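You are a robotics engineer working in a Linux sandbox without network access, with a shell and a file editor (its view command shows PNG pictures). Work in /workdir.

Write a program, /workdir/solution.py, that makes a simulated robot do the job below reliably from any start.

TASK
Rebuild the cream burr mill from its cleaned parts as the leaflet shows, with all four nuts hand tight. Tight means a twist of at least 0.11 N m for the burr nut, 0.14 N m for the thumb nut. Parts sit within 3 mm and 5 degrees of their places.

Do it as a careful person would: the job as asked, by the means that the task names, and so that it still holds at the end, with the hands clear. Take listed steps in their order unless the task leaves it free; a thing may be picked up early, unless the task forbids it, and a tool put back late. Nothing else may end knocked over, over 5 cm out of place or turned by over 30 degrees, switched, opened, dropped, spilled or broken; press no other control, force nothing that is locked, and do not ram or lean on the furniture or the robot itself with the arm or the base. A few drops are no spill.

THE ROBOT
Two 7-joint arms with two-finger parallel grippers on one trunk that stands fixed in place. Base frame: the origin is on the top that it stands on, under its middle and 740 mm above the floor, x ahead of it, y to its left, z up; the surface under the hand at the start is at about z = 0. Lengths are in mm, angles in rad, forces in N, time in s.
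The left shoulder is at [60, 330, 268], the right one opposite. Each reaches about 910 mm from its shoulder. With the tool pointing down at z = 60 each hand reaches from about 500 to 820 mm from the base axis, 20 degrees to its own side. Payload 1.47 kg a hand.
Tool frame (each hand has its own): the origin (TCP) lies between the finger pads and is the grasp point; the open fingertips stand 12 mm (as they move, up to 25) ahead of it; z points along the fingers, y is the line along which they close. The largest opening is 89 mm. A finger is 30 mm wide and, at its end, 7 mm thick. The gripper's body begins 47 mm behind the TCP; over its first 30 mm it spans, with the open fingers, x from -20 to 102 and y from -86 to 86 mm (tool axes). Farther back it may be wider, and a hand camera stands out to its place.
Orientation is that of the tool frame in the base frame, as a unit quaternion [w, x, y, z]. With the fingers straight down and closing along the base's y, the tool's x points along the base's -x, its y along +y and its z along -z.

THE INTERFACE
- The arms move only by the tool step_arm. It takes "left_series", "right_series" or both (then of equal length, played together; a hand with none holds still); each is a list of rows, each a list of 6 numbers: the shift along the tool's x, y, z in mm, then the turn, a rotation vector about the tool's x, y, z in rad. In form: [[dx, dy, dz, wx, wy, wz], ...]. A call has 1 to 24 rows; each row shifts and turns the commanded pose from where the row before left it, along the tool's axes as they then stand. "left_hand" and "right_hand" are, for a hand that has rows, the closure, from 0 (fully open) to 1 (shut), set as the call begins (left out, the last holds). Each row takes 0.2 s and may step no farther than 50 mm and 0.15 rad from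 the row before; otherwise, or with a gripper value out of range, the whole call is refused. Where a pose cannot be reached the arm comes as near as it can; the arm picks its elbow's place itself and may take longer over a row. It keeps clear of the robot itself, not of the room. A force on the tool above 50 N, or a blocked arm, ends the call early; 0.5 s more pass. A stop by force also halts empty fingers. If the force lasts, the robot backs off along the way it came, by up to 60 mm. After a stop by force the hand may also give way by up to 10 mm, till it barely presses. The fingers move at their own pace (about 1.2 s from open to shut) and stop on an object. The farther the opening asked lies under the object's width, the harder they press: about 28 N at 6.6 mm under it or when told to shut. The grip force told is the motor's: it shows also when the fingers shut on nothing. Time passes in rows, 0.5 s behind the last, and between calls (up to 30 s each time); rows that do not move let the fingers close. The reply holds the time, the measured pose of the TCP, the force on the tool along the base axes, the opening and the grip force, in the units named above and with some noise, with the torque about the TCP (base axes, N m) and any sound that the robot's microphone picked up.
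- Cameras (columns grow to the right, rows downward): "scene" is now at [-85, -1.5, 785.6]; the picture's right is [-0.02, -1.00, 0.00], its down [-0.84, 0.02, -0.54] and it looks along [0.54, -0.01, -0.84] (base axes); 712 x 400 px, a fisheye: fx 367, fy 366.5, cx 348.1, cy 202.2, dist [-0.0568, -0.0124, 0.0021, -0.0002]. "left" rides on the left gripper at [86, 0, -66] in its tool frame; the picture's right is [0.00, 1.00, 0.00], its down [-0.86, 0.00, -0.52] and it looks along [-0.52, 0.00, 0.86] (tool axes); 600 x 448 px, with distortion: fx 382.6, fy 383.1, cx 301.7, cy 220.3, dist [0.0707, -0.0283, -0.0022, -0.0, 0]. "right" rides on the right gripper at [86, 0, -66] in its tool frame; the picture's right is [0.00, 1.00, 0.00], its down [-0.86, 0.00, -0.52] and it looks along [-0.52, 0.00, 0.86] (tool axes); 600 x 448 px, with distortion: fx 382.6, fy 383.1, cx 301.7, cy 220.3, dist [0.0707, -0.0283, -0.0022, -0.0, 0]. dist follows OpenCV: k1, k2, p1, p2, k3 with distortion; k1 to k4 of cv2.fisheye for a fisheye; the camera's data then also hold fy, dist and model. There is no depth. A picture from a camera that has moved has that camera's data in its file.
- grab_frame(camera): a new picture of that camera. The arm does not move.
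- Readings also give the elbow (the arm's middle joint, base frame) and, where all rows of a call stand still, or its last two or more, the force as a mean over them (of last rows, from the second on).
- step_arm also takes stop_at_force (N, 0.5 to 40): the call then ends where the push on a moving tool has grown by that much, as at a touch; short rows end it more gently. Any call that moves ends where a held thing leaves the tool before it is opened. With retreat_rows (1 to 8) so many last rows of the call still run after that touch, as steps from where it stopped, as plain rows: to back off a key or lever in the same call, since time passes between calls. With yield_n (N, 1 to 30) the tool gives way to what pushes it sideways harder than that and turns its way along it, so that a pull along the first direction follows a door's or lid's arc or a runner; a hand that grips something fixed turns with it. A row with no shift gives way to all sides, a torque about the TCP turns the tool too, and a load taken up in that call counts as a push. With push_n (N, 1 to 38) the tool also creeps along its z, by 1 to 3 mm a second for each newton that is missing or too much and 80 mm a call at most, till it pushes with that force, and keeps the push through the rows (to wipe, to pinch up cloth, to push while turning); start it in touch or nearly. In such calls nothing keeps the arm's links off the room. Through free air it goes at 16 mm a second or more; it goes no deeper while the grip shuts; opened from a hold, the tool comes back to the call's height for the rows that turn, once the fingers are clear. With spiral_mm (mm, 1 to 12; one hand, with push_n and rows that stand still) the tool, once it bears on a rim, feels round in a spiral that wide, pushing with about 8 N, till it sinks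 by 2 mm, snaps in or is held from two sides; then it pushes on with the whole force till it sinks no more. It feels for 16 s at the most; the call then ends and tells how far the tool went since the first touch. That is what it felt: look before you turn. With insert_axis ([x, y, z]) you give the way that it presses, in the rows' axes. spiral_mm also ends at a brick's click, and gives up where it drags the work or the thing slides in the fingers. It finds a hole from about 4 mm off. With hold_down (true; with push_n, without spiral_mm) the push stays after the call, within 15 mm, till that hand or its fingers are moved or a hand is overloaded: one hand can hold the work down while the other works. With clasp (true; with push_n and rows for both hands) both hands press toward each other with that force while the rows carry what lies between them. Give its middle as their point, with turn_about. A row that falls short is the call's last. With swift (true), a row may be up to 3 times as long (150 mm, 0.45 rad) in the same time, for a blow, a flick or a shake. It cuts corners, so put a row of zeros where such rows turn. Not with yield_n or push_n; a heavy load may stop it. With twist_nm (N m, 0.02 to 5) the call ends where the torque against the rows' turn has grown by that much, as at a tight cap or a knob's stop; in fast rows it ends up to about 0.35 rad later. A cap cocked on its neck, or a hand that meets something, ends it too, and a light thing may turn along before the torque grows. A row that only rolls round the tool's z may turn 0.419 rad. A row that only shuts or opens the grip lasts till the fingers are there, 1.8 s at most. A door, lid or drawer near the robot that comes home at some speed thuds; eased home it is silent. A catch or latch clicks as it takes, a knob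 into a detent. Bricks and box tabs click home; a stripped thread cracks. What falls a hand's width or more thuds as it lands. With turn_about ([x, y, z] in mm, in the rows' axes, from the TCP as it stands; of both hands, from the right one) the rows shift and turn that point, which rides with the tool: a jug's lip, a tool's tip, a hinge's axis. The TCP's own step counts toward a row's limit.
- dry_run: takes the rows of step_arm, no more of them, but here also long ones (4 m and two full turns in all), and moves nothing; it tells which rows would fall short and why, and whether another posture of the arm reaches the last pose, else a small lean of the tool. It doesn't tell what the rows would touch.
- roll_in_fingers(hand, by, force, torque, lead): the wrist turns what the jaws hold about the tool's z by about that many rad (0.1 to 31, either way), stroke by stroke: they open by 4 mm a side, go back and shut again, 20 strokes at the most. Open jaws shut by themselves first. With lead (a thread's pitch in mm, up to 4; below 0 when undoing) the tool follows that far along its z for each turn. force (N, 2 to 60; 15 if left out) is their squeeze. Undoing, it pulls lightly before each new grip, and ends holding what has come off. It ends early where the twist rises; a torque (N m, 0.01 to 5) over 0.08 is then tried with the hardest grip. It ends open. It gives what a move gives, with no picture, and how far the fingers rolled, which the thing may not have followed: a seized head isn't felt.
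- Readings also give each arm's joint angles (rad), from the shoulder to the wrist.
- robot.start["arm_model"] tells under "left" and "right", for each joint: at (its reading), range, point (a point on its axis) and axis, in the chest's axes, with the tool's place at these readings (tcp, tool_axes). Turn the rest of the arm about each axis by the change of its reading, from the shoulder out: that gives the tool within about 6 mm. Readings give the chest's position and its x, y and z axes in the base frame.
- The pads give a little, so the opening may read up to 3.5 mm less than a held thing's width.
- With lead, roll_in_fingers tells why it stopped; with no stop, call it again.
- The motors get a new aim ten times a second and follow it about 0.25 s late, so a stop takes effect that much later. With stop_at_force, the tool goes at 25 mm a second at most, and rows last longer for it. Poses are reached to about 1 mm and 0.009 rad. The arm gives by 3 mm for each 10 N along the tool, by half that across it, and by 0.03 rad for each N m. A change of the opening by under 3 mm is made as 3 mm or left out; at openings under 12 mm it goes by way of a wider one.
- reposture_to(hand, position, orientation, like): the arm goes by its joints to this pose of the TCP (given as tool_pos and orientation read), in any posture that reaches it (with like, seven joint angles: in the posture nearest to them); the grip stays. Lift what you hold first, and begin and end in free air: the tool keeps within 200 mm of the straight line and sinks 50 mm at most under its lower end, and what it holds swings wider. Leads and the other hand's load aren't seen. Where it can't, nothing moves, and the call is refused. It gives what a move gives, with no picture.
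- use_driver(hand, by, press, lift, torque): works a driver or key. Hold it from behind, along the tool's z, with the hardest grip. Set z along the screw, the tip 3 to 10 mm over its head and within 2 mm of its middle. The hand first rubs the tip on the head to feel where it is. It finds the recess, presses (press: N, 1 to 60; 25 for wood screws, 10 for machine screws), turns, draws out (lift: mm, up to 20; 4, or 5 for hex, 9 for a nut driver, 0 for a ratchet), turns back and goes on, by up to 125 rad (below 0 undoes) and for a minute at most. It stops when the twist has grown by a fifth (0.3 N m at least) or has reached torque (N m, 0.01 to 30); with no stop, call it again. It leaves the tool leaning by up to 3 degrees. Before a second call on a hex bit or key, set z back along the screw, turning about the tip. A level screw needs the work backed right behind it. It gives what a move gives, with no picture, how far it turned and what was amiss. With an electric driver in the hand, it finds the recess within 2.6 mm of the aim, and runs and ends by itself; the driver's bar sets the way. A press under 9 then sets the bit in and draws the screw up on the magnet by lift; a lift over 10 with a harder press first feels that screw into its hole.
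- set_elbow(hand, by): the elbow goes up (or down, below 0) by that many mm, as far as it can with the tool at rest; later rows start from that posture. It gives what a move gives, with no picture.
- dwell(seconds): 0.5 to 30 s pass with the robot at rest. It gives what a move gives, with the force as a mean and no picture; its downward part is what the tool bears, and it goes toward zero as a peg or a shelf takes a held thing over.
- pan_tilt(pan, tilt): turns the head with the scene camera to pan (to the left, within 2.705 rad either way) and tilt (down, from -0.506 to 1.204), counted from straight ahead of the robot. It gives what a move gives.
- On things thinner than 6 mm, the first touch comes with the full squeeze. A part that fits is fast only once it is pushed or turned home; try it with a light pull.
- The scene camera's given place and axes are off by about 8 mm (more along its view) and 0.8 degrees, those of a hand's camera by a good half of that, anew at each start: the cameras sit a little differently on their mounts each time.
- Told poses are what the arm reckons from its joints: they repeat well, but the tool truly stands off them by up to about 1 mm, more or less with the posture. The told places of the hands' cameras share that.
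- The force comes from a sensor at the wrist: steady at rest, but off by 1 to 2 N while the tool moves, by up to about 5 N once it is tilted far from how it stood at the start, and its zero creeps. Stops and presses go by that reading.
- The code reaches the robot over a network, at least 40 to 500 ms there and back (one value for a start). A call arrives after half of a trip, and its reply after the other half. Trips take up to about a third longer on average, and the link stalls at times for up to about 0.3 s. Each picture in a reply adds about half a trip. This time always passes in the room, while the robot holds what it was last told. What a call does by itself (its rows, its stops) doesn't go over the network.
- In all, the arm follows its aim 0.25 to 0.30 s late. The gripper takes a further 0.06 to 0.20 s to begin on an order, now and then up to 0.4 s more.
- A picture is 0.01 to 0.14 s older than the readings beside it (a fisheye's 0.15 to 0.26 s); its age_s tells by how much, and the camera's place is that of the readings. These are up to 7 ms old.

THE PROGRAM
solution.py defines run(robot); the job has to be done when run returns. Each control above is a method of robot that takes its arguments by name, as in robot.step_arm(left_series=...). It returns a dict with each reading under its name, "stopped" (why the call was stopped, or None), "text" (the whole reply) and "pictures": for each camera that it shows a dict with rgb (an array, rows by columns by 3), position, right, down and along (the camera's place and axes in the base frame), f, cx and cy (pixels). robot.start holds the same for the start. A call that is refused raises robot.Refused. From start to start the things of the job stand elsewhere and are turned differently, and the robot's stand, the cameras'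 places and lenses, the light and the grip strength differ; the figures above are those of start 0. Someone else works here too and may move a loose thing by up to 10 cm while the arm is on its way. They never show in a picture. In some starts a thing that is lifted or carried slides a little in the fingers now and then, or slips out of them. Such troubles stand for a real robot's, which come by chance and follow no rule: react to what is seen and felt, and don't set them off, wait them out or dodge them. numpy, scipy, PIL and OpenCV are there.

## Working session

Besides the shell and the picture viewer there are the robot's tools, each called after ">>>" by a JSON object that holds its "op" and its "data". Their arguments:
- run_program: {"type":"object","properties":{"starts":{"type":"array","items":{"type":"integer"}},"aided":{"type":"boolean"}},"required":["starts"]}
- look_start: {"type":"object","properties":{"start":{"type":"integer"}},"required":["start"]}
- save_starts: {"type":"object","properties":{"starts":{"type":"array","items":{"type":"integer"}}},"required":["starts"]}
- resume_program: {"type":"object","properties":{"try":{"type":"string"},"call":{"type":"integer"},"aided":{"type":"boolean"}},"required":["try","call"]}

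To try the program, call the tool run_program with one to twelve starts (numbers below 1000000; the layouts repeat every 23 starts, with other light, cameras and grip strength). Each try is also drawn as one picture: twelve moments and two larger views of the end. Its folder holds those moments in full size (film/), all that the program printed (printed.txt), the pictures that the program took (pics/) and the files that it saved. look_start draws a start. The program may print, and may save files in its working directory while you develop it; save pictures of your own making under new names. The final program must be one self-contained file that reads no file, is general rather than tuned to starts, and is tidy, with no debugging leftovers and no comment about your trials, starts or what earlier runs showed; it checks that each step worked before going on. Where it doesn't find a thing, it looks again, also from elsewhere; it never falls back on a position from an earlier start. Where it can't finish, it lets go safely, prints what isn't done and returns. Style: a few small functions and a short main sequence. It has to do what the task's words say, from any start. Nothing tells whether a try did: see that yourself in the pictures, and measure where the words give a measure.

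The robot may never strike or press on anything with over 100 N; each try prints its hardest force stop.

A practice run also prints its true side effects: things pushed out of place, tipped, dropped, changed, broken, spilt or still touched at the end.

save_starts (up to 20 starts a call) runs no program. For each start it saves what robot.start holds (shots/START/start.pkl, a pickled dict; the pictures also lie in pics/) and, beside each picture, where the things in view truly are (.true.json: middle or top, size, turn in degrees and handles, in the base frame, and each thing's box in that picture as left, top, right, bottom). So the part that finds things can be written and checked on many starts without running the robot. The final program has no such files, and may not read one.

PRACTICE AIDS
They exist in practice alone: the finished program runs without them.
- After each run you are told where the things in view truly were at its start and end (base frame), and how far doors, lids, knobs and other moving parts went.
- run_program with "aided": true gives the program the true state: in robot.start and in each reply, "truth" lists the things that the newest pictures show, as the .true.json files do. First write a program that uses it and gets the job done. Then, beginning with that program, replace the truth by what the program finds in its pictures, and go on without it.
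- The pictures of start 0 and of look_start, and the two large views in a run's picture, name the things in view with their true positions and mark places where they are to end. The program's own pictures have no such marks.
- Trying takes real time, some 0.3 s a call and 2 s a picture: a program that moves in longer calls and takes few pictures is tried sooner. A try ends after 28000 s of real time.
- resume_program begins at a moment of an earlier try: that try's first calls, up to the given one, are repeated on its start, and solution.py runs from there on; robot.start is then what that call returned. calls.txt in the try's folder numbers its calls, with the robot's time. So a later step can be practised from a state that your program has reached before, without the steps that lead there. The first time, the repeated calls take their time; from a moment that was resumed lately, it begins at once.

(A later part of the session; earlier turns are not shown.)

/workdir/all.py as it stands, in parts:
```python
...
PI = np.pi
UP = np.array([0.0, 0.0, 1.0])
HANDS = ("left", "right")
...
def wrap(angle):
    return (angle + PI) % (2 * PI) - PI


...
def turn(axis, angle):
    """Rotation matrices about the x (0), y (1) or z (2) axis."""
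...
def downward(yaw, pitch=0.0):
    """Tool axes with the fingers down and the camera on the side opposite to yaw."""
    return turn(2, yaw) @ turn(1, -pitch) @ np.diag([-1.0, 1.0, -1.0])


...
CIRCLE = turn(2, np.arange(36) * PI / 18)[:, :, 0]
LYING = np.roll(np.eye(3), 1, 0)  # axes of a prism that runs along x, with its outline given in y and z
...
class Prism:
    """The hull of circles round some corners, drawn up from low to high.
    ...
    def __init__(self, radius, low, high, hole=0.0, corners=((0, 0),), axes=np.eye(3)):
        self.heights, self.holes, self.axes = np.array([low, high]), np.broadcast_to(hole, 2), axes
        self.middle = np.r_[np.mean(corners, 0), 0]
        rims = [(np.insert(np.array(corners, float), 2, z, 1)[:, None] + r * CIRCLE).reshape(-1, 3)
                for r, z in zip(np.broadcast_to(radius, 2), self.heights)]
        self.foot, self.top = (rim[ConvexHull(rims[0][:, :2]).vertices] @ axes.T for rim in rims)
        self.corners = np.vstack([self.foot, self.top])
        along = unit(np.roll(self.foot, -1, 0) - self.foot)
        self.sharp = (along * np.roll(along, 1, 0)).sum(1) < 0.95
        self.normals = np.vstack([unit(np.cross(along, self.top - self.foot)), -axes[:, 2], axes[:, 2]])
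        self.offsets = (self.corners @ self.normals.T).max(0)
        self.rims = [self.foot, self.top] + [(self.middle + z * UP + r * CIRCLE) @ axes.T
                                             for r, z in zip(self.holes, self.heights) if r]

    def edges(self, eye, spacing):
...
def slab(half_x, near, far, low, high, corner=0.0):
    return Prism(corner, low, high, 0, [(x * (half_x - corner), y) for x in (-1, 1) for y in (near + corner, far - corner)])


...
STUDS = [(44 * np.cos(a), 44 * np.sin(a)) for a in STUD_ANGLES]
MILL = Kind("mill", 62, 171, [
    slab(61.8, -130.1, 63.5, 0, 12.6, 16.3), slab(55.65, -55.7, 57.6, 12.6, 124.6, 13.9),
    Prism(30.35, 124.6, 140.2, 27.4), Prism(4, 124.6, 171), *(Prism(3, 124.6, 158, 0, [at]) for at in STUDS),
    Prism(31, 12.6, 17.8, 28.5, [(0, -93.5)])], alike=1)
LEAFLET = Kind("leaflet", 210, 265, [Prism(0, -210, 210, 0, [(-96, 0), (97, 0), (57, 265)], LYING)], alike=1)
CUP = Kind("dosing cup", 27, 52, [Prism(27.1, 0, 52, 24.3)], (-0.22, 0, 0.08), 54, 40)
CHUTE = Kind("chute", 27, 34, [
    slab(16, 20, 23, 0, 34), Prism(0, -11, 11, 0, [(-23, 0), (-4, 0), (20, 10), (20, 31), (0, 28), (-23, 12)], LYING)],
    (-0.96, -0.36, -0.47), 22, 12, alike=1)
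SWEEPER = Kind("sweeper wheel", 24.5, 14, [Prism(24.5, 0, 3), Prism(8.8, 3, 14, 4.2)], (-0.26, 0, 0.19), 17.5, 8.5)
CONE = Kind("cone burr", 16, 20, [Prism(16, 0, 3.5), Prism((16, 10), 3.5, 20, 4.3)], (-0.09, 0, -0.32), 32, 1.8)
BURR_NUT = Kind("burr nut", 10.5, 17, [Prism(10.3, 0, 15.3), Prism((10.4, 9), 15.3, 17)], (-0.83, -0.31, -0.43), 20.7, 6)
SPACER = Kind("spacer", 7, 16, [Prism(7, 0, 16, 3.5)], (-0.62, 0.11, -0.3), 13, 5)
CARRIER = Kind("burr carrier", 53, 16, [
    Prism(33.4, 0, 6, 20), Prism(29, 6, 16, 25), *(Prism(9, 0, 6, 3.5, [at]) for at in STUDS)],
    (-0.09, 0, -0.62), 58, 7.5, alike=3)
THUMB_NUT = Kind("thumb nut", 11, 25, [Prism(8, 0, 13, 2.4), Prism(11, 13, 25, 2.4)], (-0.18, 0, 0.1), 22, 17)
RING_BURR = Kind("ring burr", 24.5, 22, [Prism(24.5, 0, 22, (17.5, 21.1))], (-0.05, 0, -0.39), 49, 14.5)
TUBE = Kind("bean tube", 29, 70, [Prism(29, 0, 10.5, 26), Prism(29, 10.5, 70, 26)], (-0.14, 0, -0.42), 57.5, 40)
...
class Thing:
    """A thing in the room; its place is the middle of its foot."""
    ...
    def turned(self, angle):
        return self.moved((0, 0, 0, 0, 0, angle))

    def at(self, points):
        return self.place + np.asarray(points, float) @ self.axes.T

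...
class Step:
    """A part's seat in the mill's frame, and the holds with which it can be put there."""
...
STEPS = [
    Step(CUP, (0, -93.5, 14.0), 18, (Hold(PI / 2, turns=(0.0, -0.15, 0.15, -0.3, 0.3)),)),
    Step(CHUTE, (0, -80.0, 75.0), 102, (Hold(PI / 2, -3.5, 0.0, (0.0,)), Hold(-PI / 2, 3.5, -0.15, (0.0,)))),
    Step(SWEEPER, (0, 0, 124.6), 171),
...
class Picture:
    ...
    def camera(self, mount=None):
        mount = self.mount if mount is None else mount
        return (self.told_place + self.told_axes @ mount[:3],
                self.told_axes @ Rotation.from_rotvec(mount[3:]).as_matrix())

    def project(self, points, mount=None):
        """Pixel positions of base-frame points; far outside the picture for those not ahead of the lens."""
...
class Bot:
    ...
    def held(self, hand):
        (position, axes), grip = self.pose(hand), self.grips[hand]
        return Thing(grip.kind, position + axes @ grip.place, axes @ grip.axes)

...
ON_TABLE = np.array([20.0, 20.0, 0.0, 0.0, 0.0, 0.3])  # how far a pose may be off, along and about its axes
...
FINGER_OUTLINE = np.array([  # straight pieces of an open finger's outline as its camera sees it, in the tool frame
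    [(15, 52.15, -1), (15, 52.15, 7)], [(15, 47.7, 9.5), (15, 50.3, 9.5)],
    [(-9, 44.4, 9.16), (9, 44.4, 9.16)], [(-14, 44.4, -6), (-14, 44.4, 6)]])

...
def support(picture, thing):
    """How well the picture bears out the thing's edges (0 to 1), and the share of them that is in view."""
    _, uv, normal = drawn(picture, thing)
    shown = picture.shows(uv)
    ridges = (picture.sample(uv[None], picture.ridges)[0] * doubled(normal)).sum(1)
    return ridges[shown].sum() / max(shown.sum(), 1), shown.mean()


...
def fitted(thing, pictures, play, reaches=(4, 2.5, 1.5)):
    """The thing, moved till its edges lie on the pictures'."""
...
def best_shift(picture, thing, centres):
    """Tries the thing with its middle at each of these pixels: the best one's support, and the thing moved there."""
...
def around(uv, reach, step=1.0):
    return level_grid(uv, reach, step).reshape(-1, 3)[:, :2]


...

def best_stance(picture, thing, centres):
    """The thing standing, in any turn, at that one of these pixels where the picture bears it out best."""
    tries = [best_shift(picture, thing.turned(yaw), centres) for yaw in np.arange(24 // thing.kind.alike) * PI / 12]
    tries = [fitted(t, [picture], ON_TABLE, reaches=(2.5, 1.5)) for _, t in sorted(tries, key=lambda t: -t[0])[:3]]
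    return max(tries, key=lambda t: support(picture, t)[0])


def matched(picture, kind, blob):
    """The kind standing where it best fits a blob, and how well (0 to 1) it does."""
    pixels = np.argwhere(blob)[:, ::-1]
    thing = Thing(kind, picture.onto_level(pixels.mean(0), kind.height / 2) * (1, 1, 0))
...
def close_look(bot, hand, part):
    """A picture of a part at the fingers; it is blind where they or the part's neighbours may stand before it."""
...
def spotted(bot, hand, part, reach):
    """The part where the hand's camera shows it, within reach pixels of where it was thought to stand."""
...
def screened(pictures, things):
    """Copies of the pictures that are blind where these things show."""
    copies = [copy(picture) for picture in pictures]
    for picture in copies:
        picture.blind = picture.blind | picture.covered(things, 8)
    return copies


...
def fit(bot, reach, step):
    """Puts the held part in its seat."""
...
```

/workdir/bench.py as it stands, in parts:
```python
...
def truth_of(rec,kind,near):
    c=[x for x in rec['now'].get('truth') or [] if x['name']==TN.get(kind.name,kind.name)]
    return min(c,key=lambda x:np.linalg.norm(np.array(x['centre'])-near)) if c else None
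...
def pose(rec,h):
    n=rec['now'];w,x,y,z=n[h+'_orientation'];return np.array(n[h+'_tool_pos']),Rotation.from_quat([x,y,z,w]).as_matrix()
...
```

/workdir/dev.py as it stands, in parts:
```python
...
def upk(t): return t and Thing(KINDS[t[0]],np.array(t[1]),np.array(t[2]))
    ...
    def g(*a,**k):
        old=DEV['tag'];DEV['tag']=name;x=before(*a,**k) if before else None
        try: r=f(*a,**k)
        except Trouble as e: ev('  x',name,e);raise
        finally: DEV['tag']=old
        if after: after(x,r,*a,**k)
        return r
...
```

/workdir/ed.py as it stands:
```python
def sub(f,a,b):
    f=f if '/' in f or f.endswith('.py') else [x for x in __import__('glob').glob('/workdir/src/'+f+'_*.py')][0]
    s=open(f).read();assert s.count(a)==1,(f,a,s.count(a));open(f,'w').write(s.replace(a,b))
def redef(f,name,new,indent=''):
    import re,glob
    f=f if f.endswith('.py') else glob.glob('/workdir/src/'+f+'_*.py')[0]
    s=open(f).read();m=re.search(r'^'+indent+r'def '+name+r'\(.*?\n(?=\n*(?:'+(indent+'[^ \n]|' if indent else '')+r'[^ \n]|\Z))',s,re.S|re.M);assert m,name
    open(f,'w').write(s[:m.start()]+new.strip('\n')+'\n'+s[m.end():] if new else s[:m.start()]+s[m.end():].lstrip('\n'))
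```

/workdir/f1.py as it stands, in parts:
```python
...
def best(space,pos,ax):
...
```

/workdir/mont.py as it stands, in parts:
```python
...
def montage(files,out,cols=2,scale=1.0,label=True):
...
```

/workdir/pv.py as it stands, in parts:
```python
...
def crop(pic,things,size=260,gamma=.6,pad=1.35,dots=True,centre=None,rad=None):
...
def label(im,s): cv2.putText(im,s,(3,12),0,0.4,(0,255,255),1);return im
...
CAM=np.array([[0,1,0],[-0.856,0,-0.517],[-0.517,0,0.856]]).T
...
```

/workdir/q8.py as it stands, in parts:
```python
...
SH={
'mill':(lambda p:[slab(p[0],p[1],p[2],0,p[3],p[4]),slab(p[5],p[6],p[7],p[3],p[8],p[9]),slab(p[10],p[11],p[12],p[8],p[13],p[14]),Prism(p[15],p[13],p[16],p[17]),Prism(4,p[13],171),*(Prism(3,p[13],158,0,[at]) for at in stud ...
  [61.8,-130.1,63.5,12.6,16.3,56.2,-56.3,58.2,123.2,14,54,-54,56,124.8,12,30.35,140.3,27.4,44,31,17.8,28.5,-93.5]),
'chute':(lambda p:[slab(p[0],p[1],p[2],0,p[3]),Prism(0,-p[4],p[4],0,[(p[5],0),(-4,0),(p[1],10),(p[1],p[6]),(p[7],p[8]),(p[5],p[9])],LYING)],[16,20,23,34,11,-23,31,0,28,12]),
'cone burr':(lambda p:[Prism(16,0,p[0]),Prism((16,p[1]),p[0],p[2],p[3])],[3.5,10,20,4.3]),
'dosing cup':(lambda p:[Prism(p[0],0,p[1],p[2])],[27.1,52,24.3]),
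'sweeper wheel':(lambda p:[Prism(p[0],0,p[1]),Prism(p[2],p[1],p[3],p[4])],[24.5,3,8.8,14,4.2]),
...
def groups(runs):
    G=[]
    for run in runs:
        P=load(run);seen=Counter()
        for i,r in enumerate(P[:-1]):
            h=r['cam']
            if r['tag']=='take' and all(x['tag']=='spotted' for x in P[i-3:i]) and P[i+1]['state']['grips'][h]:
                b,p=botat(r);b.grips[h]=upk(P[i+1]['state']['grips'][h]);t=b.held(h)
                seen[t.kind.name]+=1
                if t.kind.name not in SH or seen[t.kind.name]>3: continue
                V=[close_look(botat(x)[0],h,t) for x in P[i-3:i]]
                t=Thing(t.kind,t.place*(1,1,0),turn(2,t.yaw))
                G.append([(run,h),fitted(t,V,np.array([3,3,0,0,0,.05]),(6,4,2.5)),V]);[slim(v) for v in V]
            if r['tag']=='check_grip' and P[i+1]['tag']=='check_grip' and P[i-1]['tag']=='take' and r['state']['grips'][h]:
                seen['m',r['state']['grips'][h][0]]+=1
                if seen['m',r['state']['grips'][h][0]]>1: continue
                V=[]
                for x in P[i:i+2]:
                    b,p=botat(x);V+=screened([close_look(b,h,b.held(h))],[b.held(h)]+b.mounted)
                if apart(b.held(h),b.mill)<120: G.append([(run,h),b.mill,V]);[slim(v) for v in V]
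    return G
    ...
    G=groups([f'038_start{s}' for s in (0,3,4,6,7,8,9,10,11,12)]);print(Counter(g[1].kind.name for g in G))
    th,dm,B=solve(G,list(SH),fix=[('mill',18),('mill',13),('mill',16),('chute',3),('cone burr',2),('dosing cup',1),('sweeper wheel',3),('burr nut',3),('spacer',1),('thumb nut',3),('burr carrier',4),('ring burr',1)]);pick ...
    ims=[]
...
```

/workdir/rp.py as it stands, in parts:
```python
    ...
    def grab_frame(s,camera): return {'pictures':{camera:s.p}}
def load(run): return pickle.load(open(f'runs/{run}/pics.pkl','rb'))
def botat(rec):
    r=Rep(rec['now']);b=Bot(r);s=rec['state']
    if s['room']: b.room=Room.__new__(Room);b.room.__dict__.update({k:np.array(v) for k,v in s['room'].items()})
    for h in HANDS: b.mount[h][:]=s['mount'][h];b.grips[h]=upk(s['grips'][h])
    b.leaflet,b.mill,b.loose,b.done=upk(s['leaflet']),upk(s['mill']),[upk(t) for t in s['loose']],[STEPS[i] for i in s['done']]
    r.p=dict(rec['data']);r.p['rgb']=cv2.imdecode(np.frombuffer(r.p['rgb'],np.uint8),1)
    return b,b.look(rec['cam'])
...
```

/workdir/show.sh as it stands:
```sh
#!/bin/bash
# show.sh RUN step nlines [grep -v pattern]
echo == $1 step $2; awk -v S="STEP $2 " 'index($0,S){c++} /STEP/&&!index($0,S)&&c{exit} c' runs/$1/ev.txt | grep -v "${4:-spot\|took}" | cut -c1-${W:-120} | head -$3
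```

View /tmp/v.png

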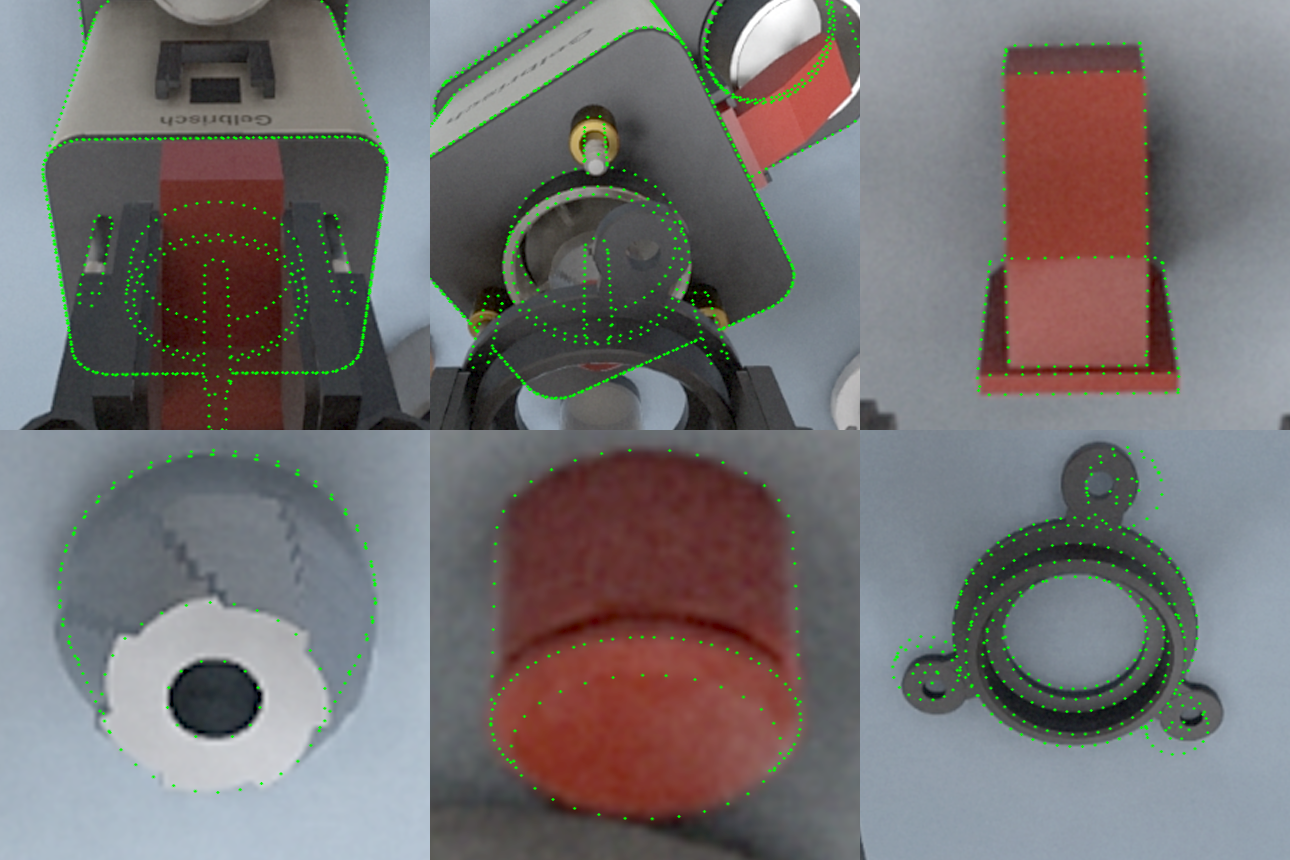

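```bash
cd /workdir && ./show.sh 038_start0 8 30 zzz; ./show.sh 038_start12 8 20 zzz; cat > q9.py <<'E'
from bench import *
ims=[]
for s in (0,12):
    P=load(f'038_start{s}')
    i=[i for i,r in enumerate(P[:-1]) if r['tag']=='take' and (P[i+1]['state']['grips'][r['cam']] or [0])[0]=='burr carrier'][0]
    h=P[i]['cam'];b,p=botat(P[i]);g=b.grips[h]=upk(P[i+1]['state']['grips'][h]);t=b.held(h)
    for x in (P[i-3],P[i-1],P[i]): ims.append(label(crop(botat(x)[1],[t],325,pad=1.1),f'{s} {x["n"]}'))
    b,p=botat(P[i+2]);ims.append(crop(p,[b.held(h)],325,pad=1.1))
montage(ims,'/tmp/v.png',4)
E
python3 q9.py
```

```text
== 038_start0 step 8
623 STEP 8 burr carrier t=1023 real=1378
623  take right pitch 0.0 cost 0.3 [ 327.3 -503. ]
627   spot 1.4 e(-1.0,1.2,0.0) y-7.8 0.39/1.00 c0.95
630   spot 0.3 e(0.7,-0.0,0.0) y7.6 0.36/0.99 c0.93
633   spot 0.3 e(-1.0,1.2,0.0) y-7.6 0.34/0.93 c0.64
636  took 57.6 27.2 [0.2 0.2 0.3]
646   grip [0.5 0.  0.4] t0 e(-0.6,-1.1,-0.2) y-5.9 0.28/0.71
646   mill [ 0.3 -0.1  0. ] e(-0.3,-1.2,0.0) y-1.1 0.56/0.34 seat [0.  0.  0.5]
648   grip [0.3 0.  0.5] t0 e(0.4,-1.5,0.5) y-5.3 TILT1 0.26/0.71
648   mill [ 0.4 -0.2  0. ] e(0.4,-1.2,0.0) y-0.6 0.53/0.40 seat [0.  0.  0.9]
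650   lower [  0.2   0.6 158.7] F [-0.1  0.   0.9]
652   lower [  1.5  -1.2 156.3] F [ 1.6 -3.9  1.9]
654   lower [  0.4  -4.6 150.4] F [0.5 0.2 0.9]
655   grip [-0.4 -0.4  0.3] t3 e(-0.8,-1.2,3.7) y-5.1 TILT3 0.24/0.71
655   x sink it does not go in
657   grip [0.3 0.2 0.7] t3 e(0.2,-1.0,4.5) y-4.9 TILT3 0.28/0.70
657   mill [1.  2.2 0. ] e(0.4,-1.3,0.0) y-0.4 0.51/0.48 seat [0.  0.  0.7]
659   grip [0.  0.  0.2] t0 e(0.1,-1.1,0.7) y-4.3 0.27/0.70
659   mill [0.  0.1 0. ] e(0.5,-1.2,0.0) y-0.2 0.54/0.40 seat [0.  0.  0.8]
661   lower [ -0.    0.4 159. ] F [0.1 0.1 0.7]
663   lower [  1.3  -0.1 148.8] F [0.3 0.1 0.9]
665   lower [  1.9  -1.3 143.9] F [ 0.  -0.1  1.2]
666   grip [-0.3  0.1 -0.6] t0 e(0.9,-0.2,2.3) y-3.7 0.13/0.71
666   x sink it does not go in
668   grip [-0.6 -0.2 -0.9] t0 e(0.3,-0.7,1.6) y-3.6 0.27/0.71
668   mill [-0.4  0.3  0. ] e(0.1,-1.0,0.0) y-0.3 0.53/0.40 seat [0.  0.  0.5]
670   grip [-0.2 -0.2 -0.2] t0 e(0.5,-0.7,1.0) y-3.1 0.27/0.71
670   mill [ 0.1 -0.2  0. ] e(0.2,-1.2,0.0) y-0.3 0.52/0.40 seat [0.  0.  0.9]
672   lower [  0.4   0.2 159.2] F [1.1 0.7 1.5]
674   lower [  0.3  -0.3 141.5] F [ 0.2 -0.1  1. ]
== 038_start12 step 8
450 STEP 8 burr carrier t=731 real=929
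450  take left pitch 0.0 cost 0.1 [321.5 -44.2]
453   spot 1.2 e(-15.9,3.4,0.0) y-0.3 0.30/1.00 c0.88
456   spot 0.3 e(-16.1,3.2,0.0) y-0.2 0.24/1.00 c0.66
459   spot 0.3 e(-16.3,2.9,0.0) y-0.4 0.20/0.93 c0.39
462  took 57.2 26.8 [-0.5 -0.   0.3]
467   grip [-0.4 -0.5  1.4] t1 e(-15.7,-7.5,2.2) y-0.5 TILT1 0.24/0.71
467   mill [-0.2  0.8  0. ] e(0.2,0.2,0.0) y-0.4 0.45/0.36 seat [0. 0. 1.]
469   grip [ 0.  -0.2  0.3] t0 e(-15.6,-8.0,1.7) y-0.3 0.24/0.71
469   mill [ 0.1 -0.2  0. ] e(0.3,-0.0,0.0) y-0.4 0.46/0.35 seat [0.  0.  1.4]
472   lower [  1.   -0.7 142.8] F [0.4 0.  0.8]
474   lower [  0.7  -0.5 141.5] F [0.2 0.  0.6]
475   grip [-0.1 -0.2  0.8] t0 e(-15.2,-7.9,1.4) y-1.3 0.13/0.70
478   seat [-0.2 -0.6  2. ] t0 e(-14.8,-7.6,1.6) y-0.9 0.19/1.00
```

View /tmp/v.png

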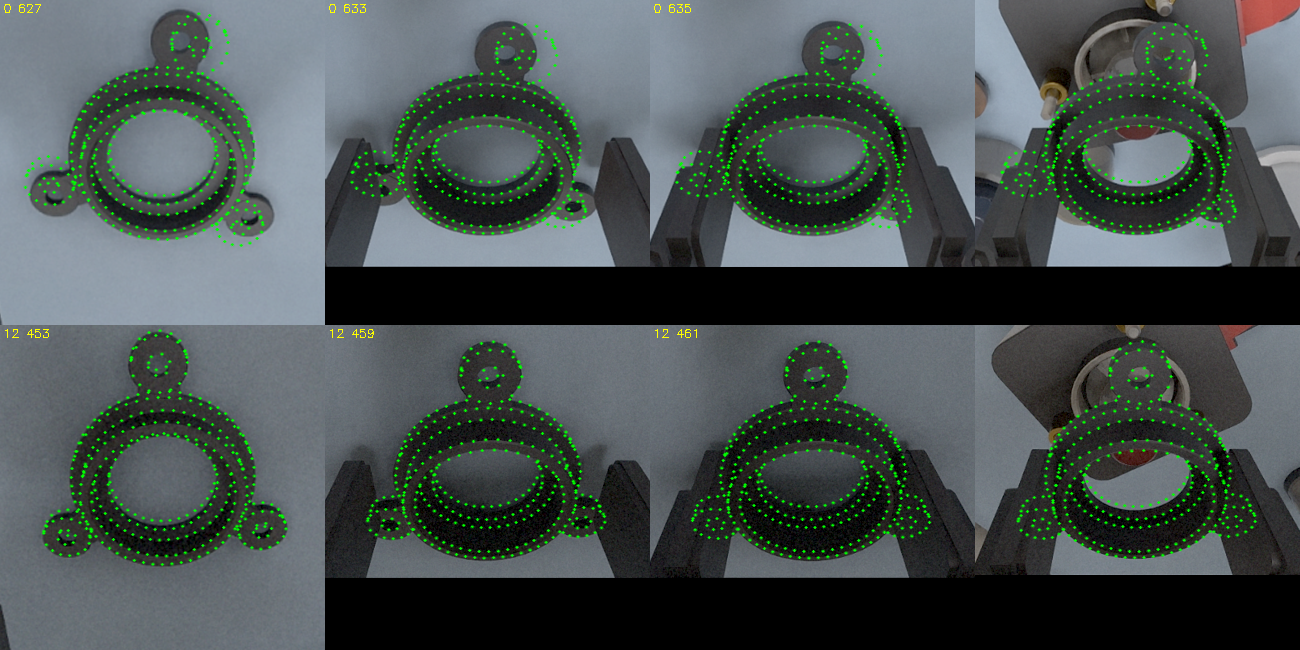

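```bash
cd /workdir
cat > q10.py <<'E'
from q8 import *
th,dm,B,GG=pickle.load(open('/tmp/fit.pkl','rb'))
print('common mount',dm['common']@B, 'in tool frame shift',CAM@(dm['common'][:3]@B[:3,:3]))
ims=[]
for s in (0,9,6):
    P=load(f'038_start{s}')
    T=[r for r in P if r['tag']=='check_grip' and r['state']['grips'][r['cam']] and r['state']['grips'][r['cam']][0]=='dosing cup']
    for r in T:
        b,p=botat(r)
        if np.hypot(*(b.held(r['cam']).place-b.mill.place)[:2])<120: break
    p.mount=p.mount+(dm['common']+dm[(f'038_start{s}',r['cam'])])@B
    K=replace(MILL,prisms=SH['mill'][0](th['mill'])[:-1]+[Prism(31,12.4,17.8,28.5,[(0,-94)])])
    m=fitted(replace(b.mill,kind=K),screened([p],[b.held(r['cam'])]),np.array([3,3,0.3,0,0,.05]),(8,5,3,2,1.5))
    ims+=[crop(p,[m],430,centre=m.at((0,-94,15)),rad=50,dots=d) for d in (False,True)]
montage(ims[::2]+ims[1::2],'/tmp/v.png',3)
E
python3 q10.py
```

```text
common mount [-0.1  0.5  1.1  0.   0.  -0. ] in tool frame shift [-0.7 -0.   1. ]
```

View /tmp/v.png

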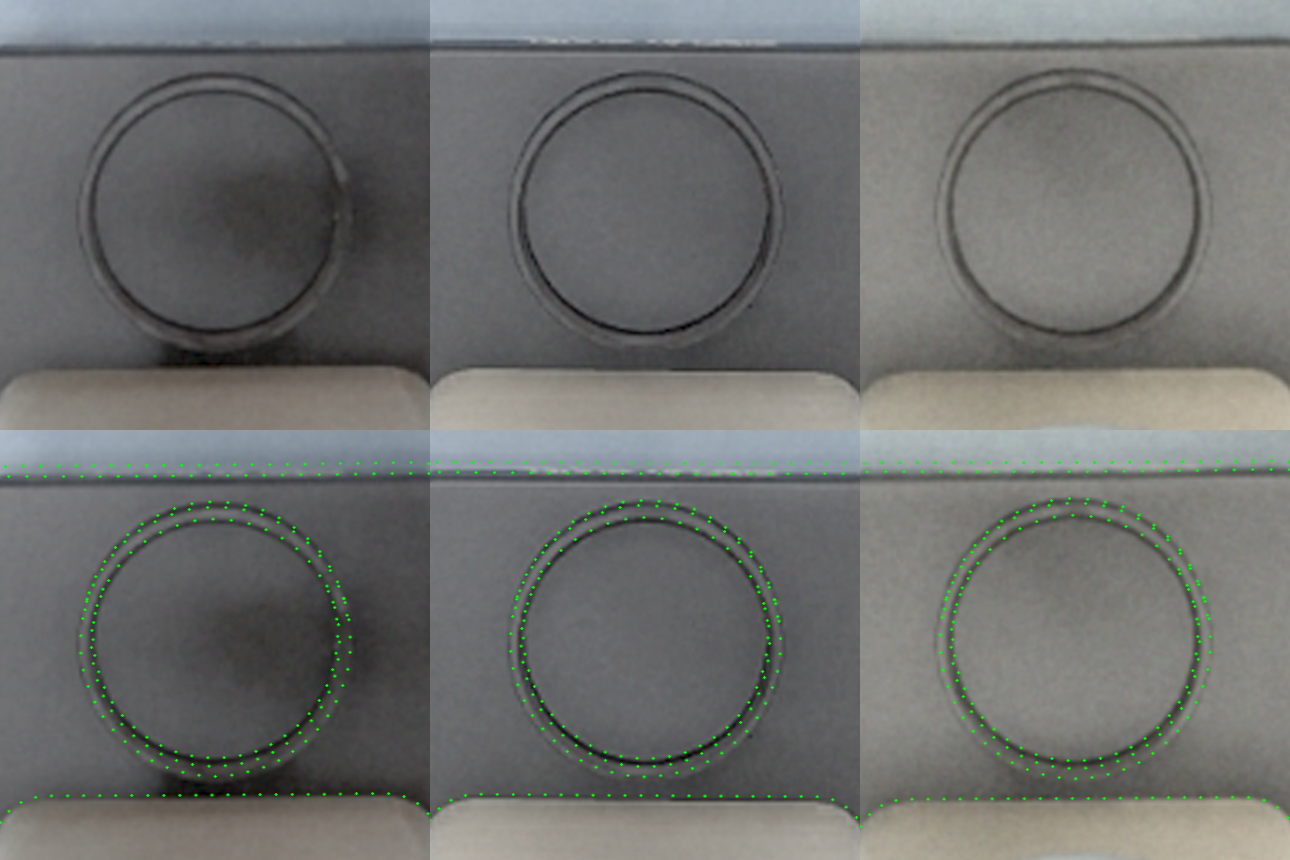

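```bash
cd /workdir && cp -r src /tmp/src_038 && python3 - <<'E'
from ed import *
sub('c',"""    slab(61.8, -130.1, 63.5, 0, 12.6, 16.3), slab(55.65, -55.7, 57.6, 12.6, 124.6, 13.9),
    Prism(30.35, 124.6, 140.2, 27.4), Prism(4, 124.6, 171), *(Prism(3, 124.6, 158, 0, [at]) for at in STUDS),
    Prism(31, 12.6, 17.8, 28.5, [(0, -93.5)])], alike=1)""","""    slab(61.9, -130.3, 63.9, 0, 12.4, 16.7), slab(55.9, -55.9, 57.9, 12.4, 124.6, 14.2),
    Prism(30.3, 124.6, 140.3, 27.7), Prism(4, 124.6, 171), *(Prism(3, 124.6, 158, 0, [at]) for at in STUDS),
    Prism(31, 12.4, 17.8, 28.5, [(0, -94.2)])], alike=1)""")
sub('c',"Prism(27.1, 0, 52, 24.3)","Prism(27, 0, 52, 24.1)")
sub('c',"slab(16, 20, 23, 0, 34), Prism(0, -11, 11, 0, [(-23, 0), (-4, 0), (20, 10), (20, 31), (0, 28), (-23, 12)], LYING)],",
"slab(16, 19.2, 23.2, 0, 34),\n    Prism(0, -11, 11, 0, [(-22.8, 0), (-4, 0), (19.2, 10), (19.2, 32), (1.2, 28), (-22.8, 12)], LYING)],")
sub('c',"[Prism(24.5, 0, 3), Prism(8.8, 3, 14, 4.2)]","[Prism(24.5, 0, 2.8), Prism(8.9, 2.8, 14, 4.2)]")
sub('c',"[Prism(16, 0, 3.5), Prism((16, 10), 3.5, 20, 4.3)]","[Prism((16.2, 10.3), 0, 20, 4.3)]")
sub('c',"[Prism(10.3, 0, 15.3), Prism((10.4, 9), 15.3, 17)]","[Prism(10.5, 0, 15), Prism((10.5, 9.1), 15, 17)]")
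sub('c',"Prism(7, 0, 16, 3.5)","Prism(6.8, 0, 16, 4.2)")
sub('c',"Prism(33.4, 0, 6, 20), Prism(29, 6, 16, 25), *(Prism(9, 0, 6, 3.5, [at])","Prism(33.7, 0, 5.7, 20), Prism(29, 5.7, 16, 24.6), *(Prism(9.2, 0, 5.7, 3.5, [at])")
sub('c',"[Prism(8, 0, 13, 2.4), Prism(11, 13, 25, 2.4)]","[Prism(7.8, 0, 13.5, 2), Prism(10.8, 13.5, 25, 2)]")
sub('c',"Prism(24.5, 0, 22, (17.5, 21.1))","Prism(24.4, 0, 22, (17.5, 21))")
sub('c',"Step(CUP, (0, -93.5, 14.0)","Step(CUP, (0, -94.2, 14.0)")
sub('c',"Step(CHUTE, (0, -80.0, 75.0)","Step(CHUTE, (0, -79.6, 76.5)")
sub('c',"""        self.rims = [self.foot, self.top] + [(self.middle + z * UP + r * CIRCLE) @ axes.T
                                             for r, z in zip(self.holes, self.heights) if r]
""","""        bores = [(self.middle + z * UP + r * CIRCLE) @ axes.T for r, z in zip(self.holes, self.heights) if r]
        self.rims = [self.foot, self.top] + bores * (3 if 3 < self.holes[1] < 5 else 1)  # a dark bore shows best of all
""")
sub('g',"""    [(15, 52.15, -1), (15, 52.15, 7)], [(15, 47.7, 9.5), (15, 50.3, 9.5)],
    [(-9, 44.4, 9.16), (9, 44.4, 9.16)], [(-14, 44.4, -6), (-14, 44.4, 6)]])""","""    [(14.3, 52.15, 0), (14.3, 52.15, 8)], [(14.3, 47.7, 10.5), (14.3, 50.3, 10.5)],
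    [(-9.7, 44.4, 10.16), (8.3, 44.4, 10.16)], [(-14.7, 44.4, -5), (-14.7, 44.4, 7)]])""")
redef('i','best_stance','''
def best_stance(picture, thing, centres):
    """The thing standing, in any turn, at that one of these pixels where the picture bears it out best."""
    tries = [best_shift(picture, thing.turned(yaw), centres) for yaw in np.arange(24 // thing.kind.alike) * PI / 12]
    tries = [t for _, t in sorted(tries, key=lambda t: -t[0])[:3]]
    if len(tries) > 1 and np.linalg.norm(thing.place - picture.camera()[0]) < 250:
        tries = [max((best_shift(picture, t.turned(yaw), around(picture.project(t.middle), 4))
                      for yaw in np.linspace(-0.18, 0.18, 13)), key=lambda t: t[0])[1] for t in tries]
    return max((fitted(t, [picture], ON_TABLE, reaches=(2.5, 1.5)) for t in tries), key=lambda t: support(picture, t)[0])
''')
# offline: correct the mounts of runs made with the old outline
sub('rp.py',"    b.leaflet,b.mill,","    if rec.get('old'):\n        for h in HANDS: b.mount[h][:3]+=np.array([-.7,0,1.])@CAM\n    b.leaflet,b.mill,")
sub('rp.py',"def load(run): return pickle.load(open(f'runs/{run}/pics.pkl','rb'))","def load(run): return [dict(r,old=int(run[:3])<39) for r in pickle.load(open(f'runs/{run}/pics.pkl','rb'))]")
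E
rm /tmp/ins.pkl; cat > q11.py <<'E'
# spotted vs joint-fit reference
from bench import *
import collections
th,dm,B,GG=pickle.load(open('/tmp/fit.pkl','rb'))
D=collections.defaultdict(list)
for s in (0,3,4,6,7,8,9,10,11,12):
    run=f'038_start{s}';P=load(run);seen=Counter()
    for i,r in enumerate(P[:-1]):
        h=r['cam']
        if r['tag']=='take' and all(x['tag']=='spotted' for x in P[i-3:i]) and P[i+1]['state']['grips'][h]:
            b,p=botat(r);b.grips[h]=upk(P[i+1]['state']['grips'][h]);t=b.held(h);t=Thing(t.kind,t.place*(1,1,0),turn(2,t.yaw));seen[t.kind]+=1
            c=[g for g in GG if g[0]==(run,h) and g[1]==t.kind.name and np.linalg.norm(g[2]-t.place)<8]
            if not c or seen[t.kind]>3: continue
            ref=Thing(t.kind,*min(c,key=lambda g:np.linalg.norm(g[2]-t.place))[2:]);row=[]
            for x,reach in zip(P[i-3:i],(25,25,6)):
                bb,pp=botat(x);t=spotted(bb,h,t,reach);e=(t.place-ref.place)@downward(np.arctan2(-b.pose(h)[1][0,1],b.pose(h)[1][1,1]));row+=[e[0],e[1],support(close_look(bb,h,t),t)[0]]
            tr=truth_of(P[i-1],t.kind,t.place)
            D[t.kind.name].append(row+[np.degrees(wrap((t.yaw-np.radians(tr['yaw']))*t.kind.alike)/t.kind.alike)*(t.kind.alike<24)])
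np.set_printoptions(precision=2)
for k,v in D.items(): v=np.array(v);print(k,len(v),'\n mean',v.mean(0),'\n maxabs',np.abs(v).max(0),'min sup',v[:,2::3].min(0))
E
time python3 q11.py
```

```text
dosing cup 12 
 mean [-0.37  0.02  0.53 -0.01  0.06  0.5   0.02  0.03  0.48  0.  ] 
 maxabs [0.83 0.49 0.58 1.29 0.39 0.58 0.68 0.28 0.59 0.  ] min sup [0.46 0.41 0.38]
chute 16 
 mean [-0.21  0.06  0.72 -0.3   0.08  0.67 -0.29  0.03  0.6  -0.07] 
 maxabs [1.08 0.82 0.79 1.02 0.41 0.77 2.22 1.16 0.75 0.87] min sup [0.63 0.48 0.4 ]
sweeper wheel 17 
 mean [-0.58 -0.04  0.54 -0.21  0.03  0.51 -0.17 -0.    0.45  0.  ] 
 maxabs [1.49 1.69 0.61 0.84 1.35 0.56 1.43 1.69 0.54 0.  ] min sup [0.49 0.43 0.31]
cone burr 10 
 mean [-0.32  0.26  0.46 -0.35  0.15  0.43 -0.63  0.1   0.41  0.  ] 
 maxabs [3.46 1.71 0.56 3.08 1.76 0.51 3.19 1.43 0.48 0.  ] min sup [0.4  0.34 0.32]
burr nut 8 
 mean [-0.24 -0.04  0.66 -0.3  -0.05  0.59 -0.14  0.03  0.55  0.  ] 
 maxabs [1.32 0.59 0.74 2.19 0.33 0.68 1.26 0.09 0.64 0.  ] min sup [0.59 0.47 0.38]
spacer 11 
 mean [-0.16  0.09  0.64 -0.2   0.06  0.61 -0.31  0.04  0.59  0.  ] 
 maxabs [1.24 0.4  0.79 0.63 0.23 0.75 0.6  0.33 0.72 0.  ] min sup [0.44 0.44 0.44]
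burr carrier 2 
 mean [-0.28  0.06  0.45 -0.08  0.04  0.42  0.14 -0.11  0.37  0.14] 
 maxabs [0.31 0.16 0.53 0.28 0.19 0.5  0.35 0.15 0.47 0.15] min sup [0.37 0.34 0.28]
thumb nut 6 
 mean [-0.29 -0.22  0.46 -0.27  0.05  0.42 -0.38  0.1   0.39  0.  ] 
 maxabs [0.63 0.67 0.54 0.69 0.21 0.45 0.78 0.3  0.46 0.  ] min sup [0.37 0.38 0.35]
ring burr 2 
 mean [-0.62  0.2   0.53 -0.3   0.02  0.42 -0.55  0.    0.41  0.  ] 
 maxabs [0.69 0.21 0.61 0.49 0.03 0.48 0.63 0.01 0.46 0.  ] min sup [0.45 0.37 0.36]
real	0m39.084s
user	1m2.477s
sys	0m0.864s
```

```bash
cd /workdir && cat > q12.py <<'E'
from bench import *
ims=[]
for s in (0,3,4,6,7,8,9,10,11,12):
    run=f'038_start{s}';P=load(run)
    for i,r in enumerate(P[:-1]):
        h=r['cam']
        if r['tag']=='take' and all(x['tag']=='spotted' for x in P[i-3:i]) and P[i+1]['state']['grips'][h]:
            b,p=botat(r);b.grips[h]=upk(P[i+1]['state']['grips'][h]);t=b.held(h);t=Thing(t.kind,t.place*(1,1,0),turn(2,t.yaw))
            if t.kind.name!=sys.argv[1]: continue
            for j,(x,reach) in enumerate(zip(P[i-3:i],(25,25,6))):
                bb,pp=botat(x);t=spotted(bb,h,t,reach)
                if j!=1: ims.append(label(crop(pp,[t],215,pad=1.15),f'{s} {x["n"]}'))
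montage(ims[:24],'/tmp/v.png',6)
E
python3 q12.py "cone burr"
```

```text
(no output)
```

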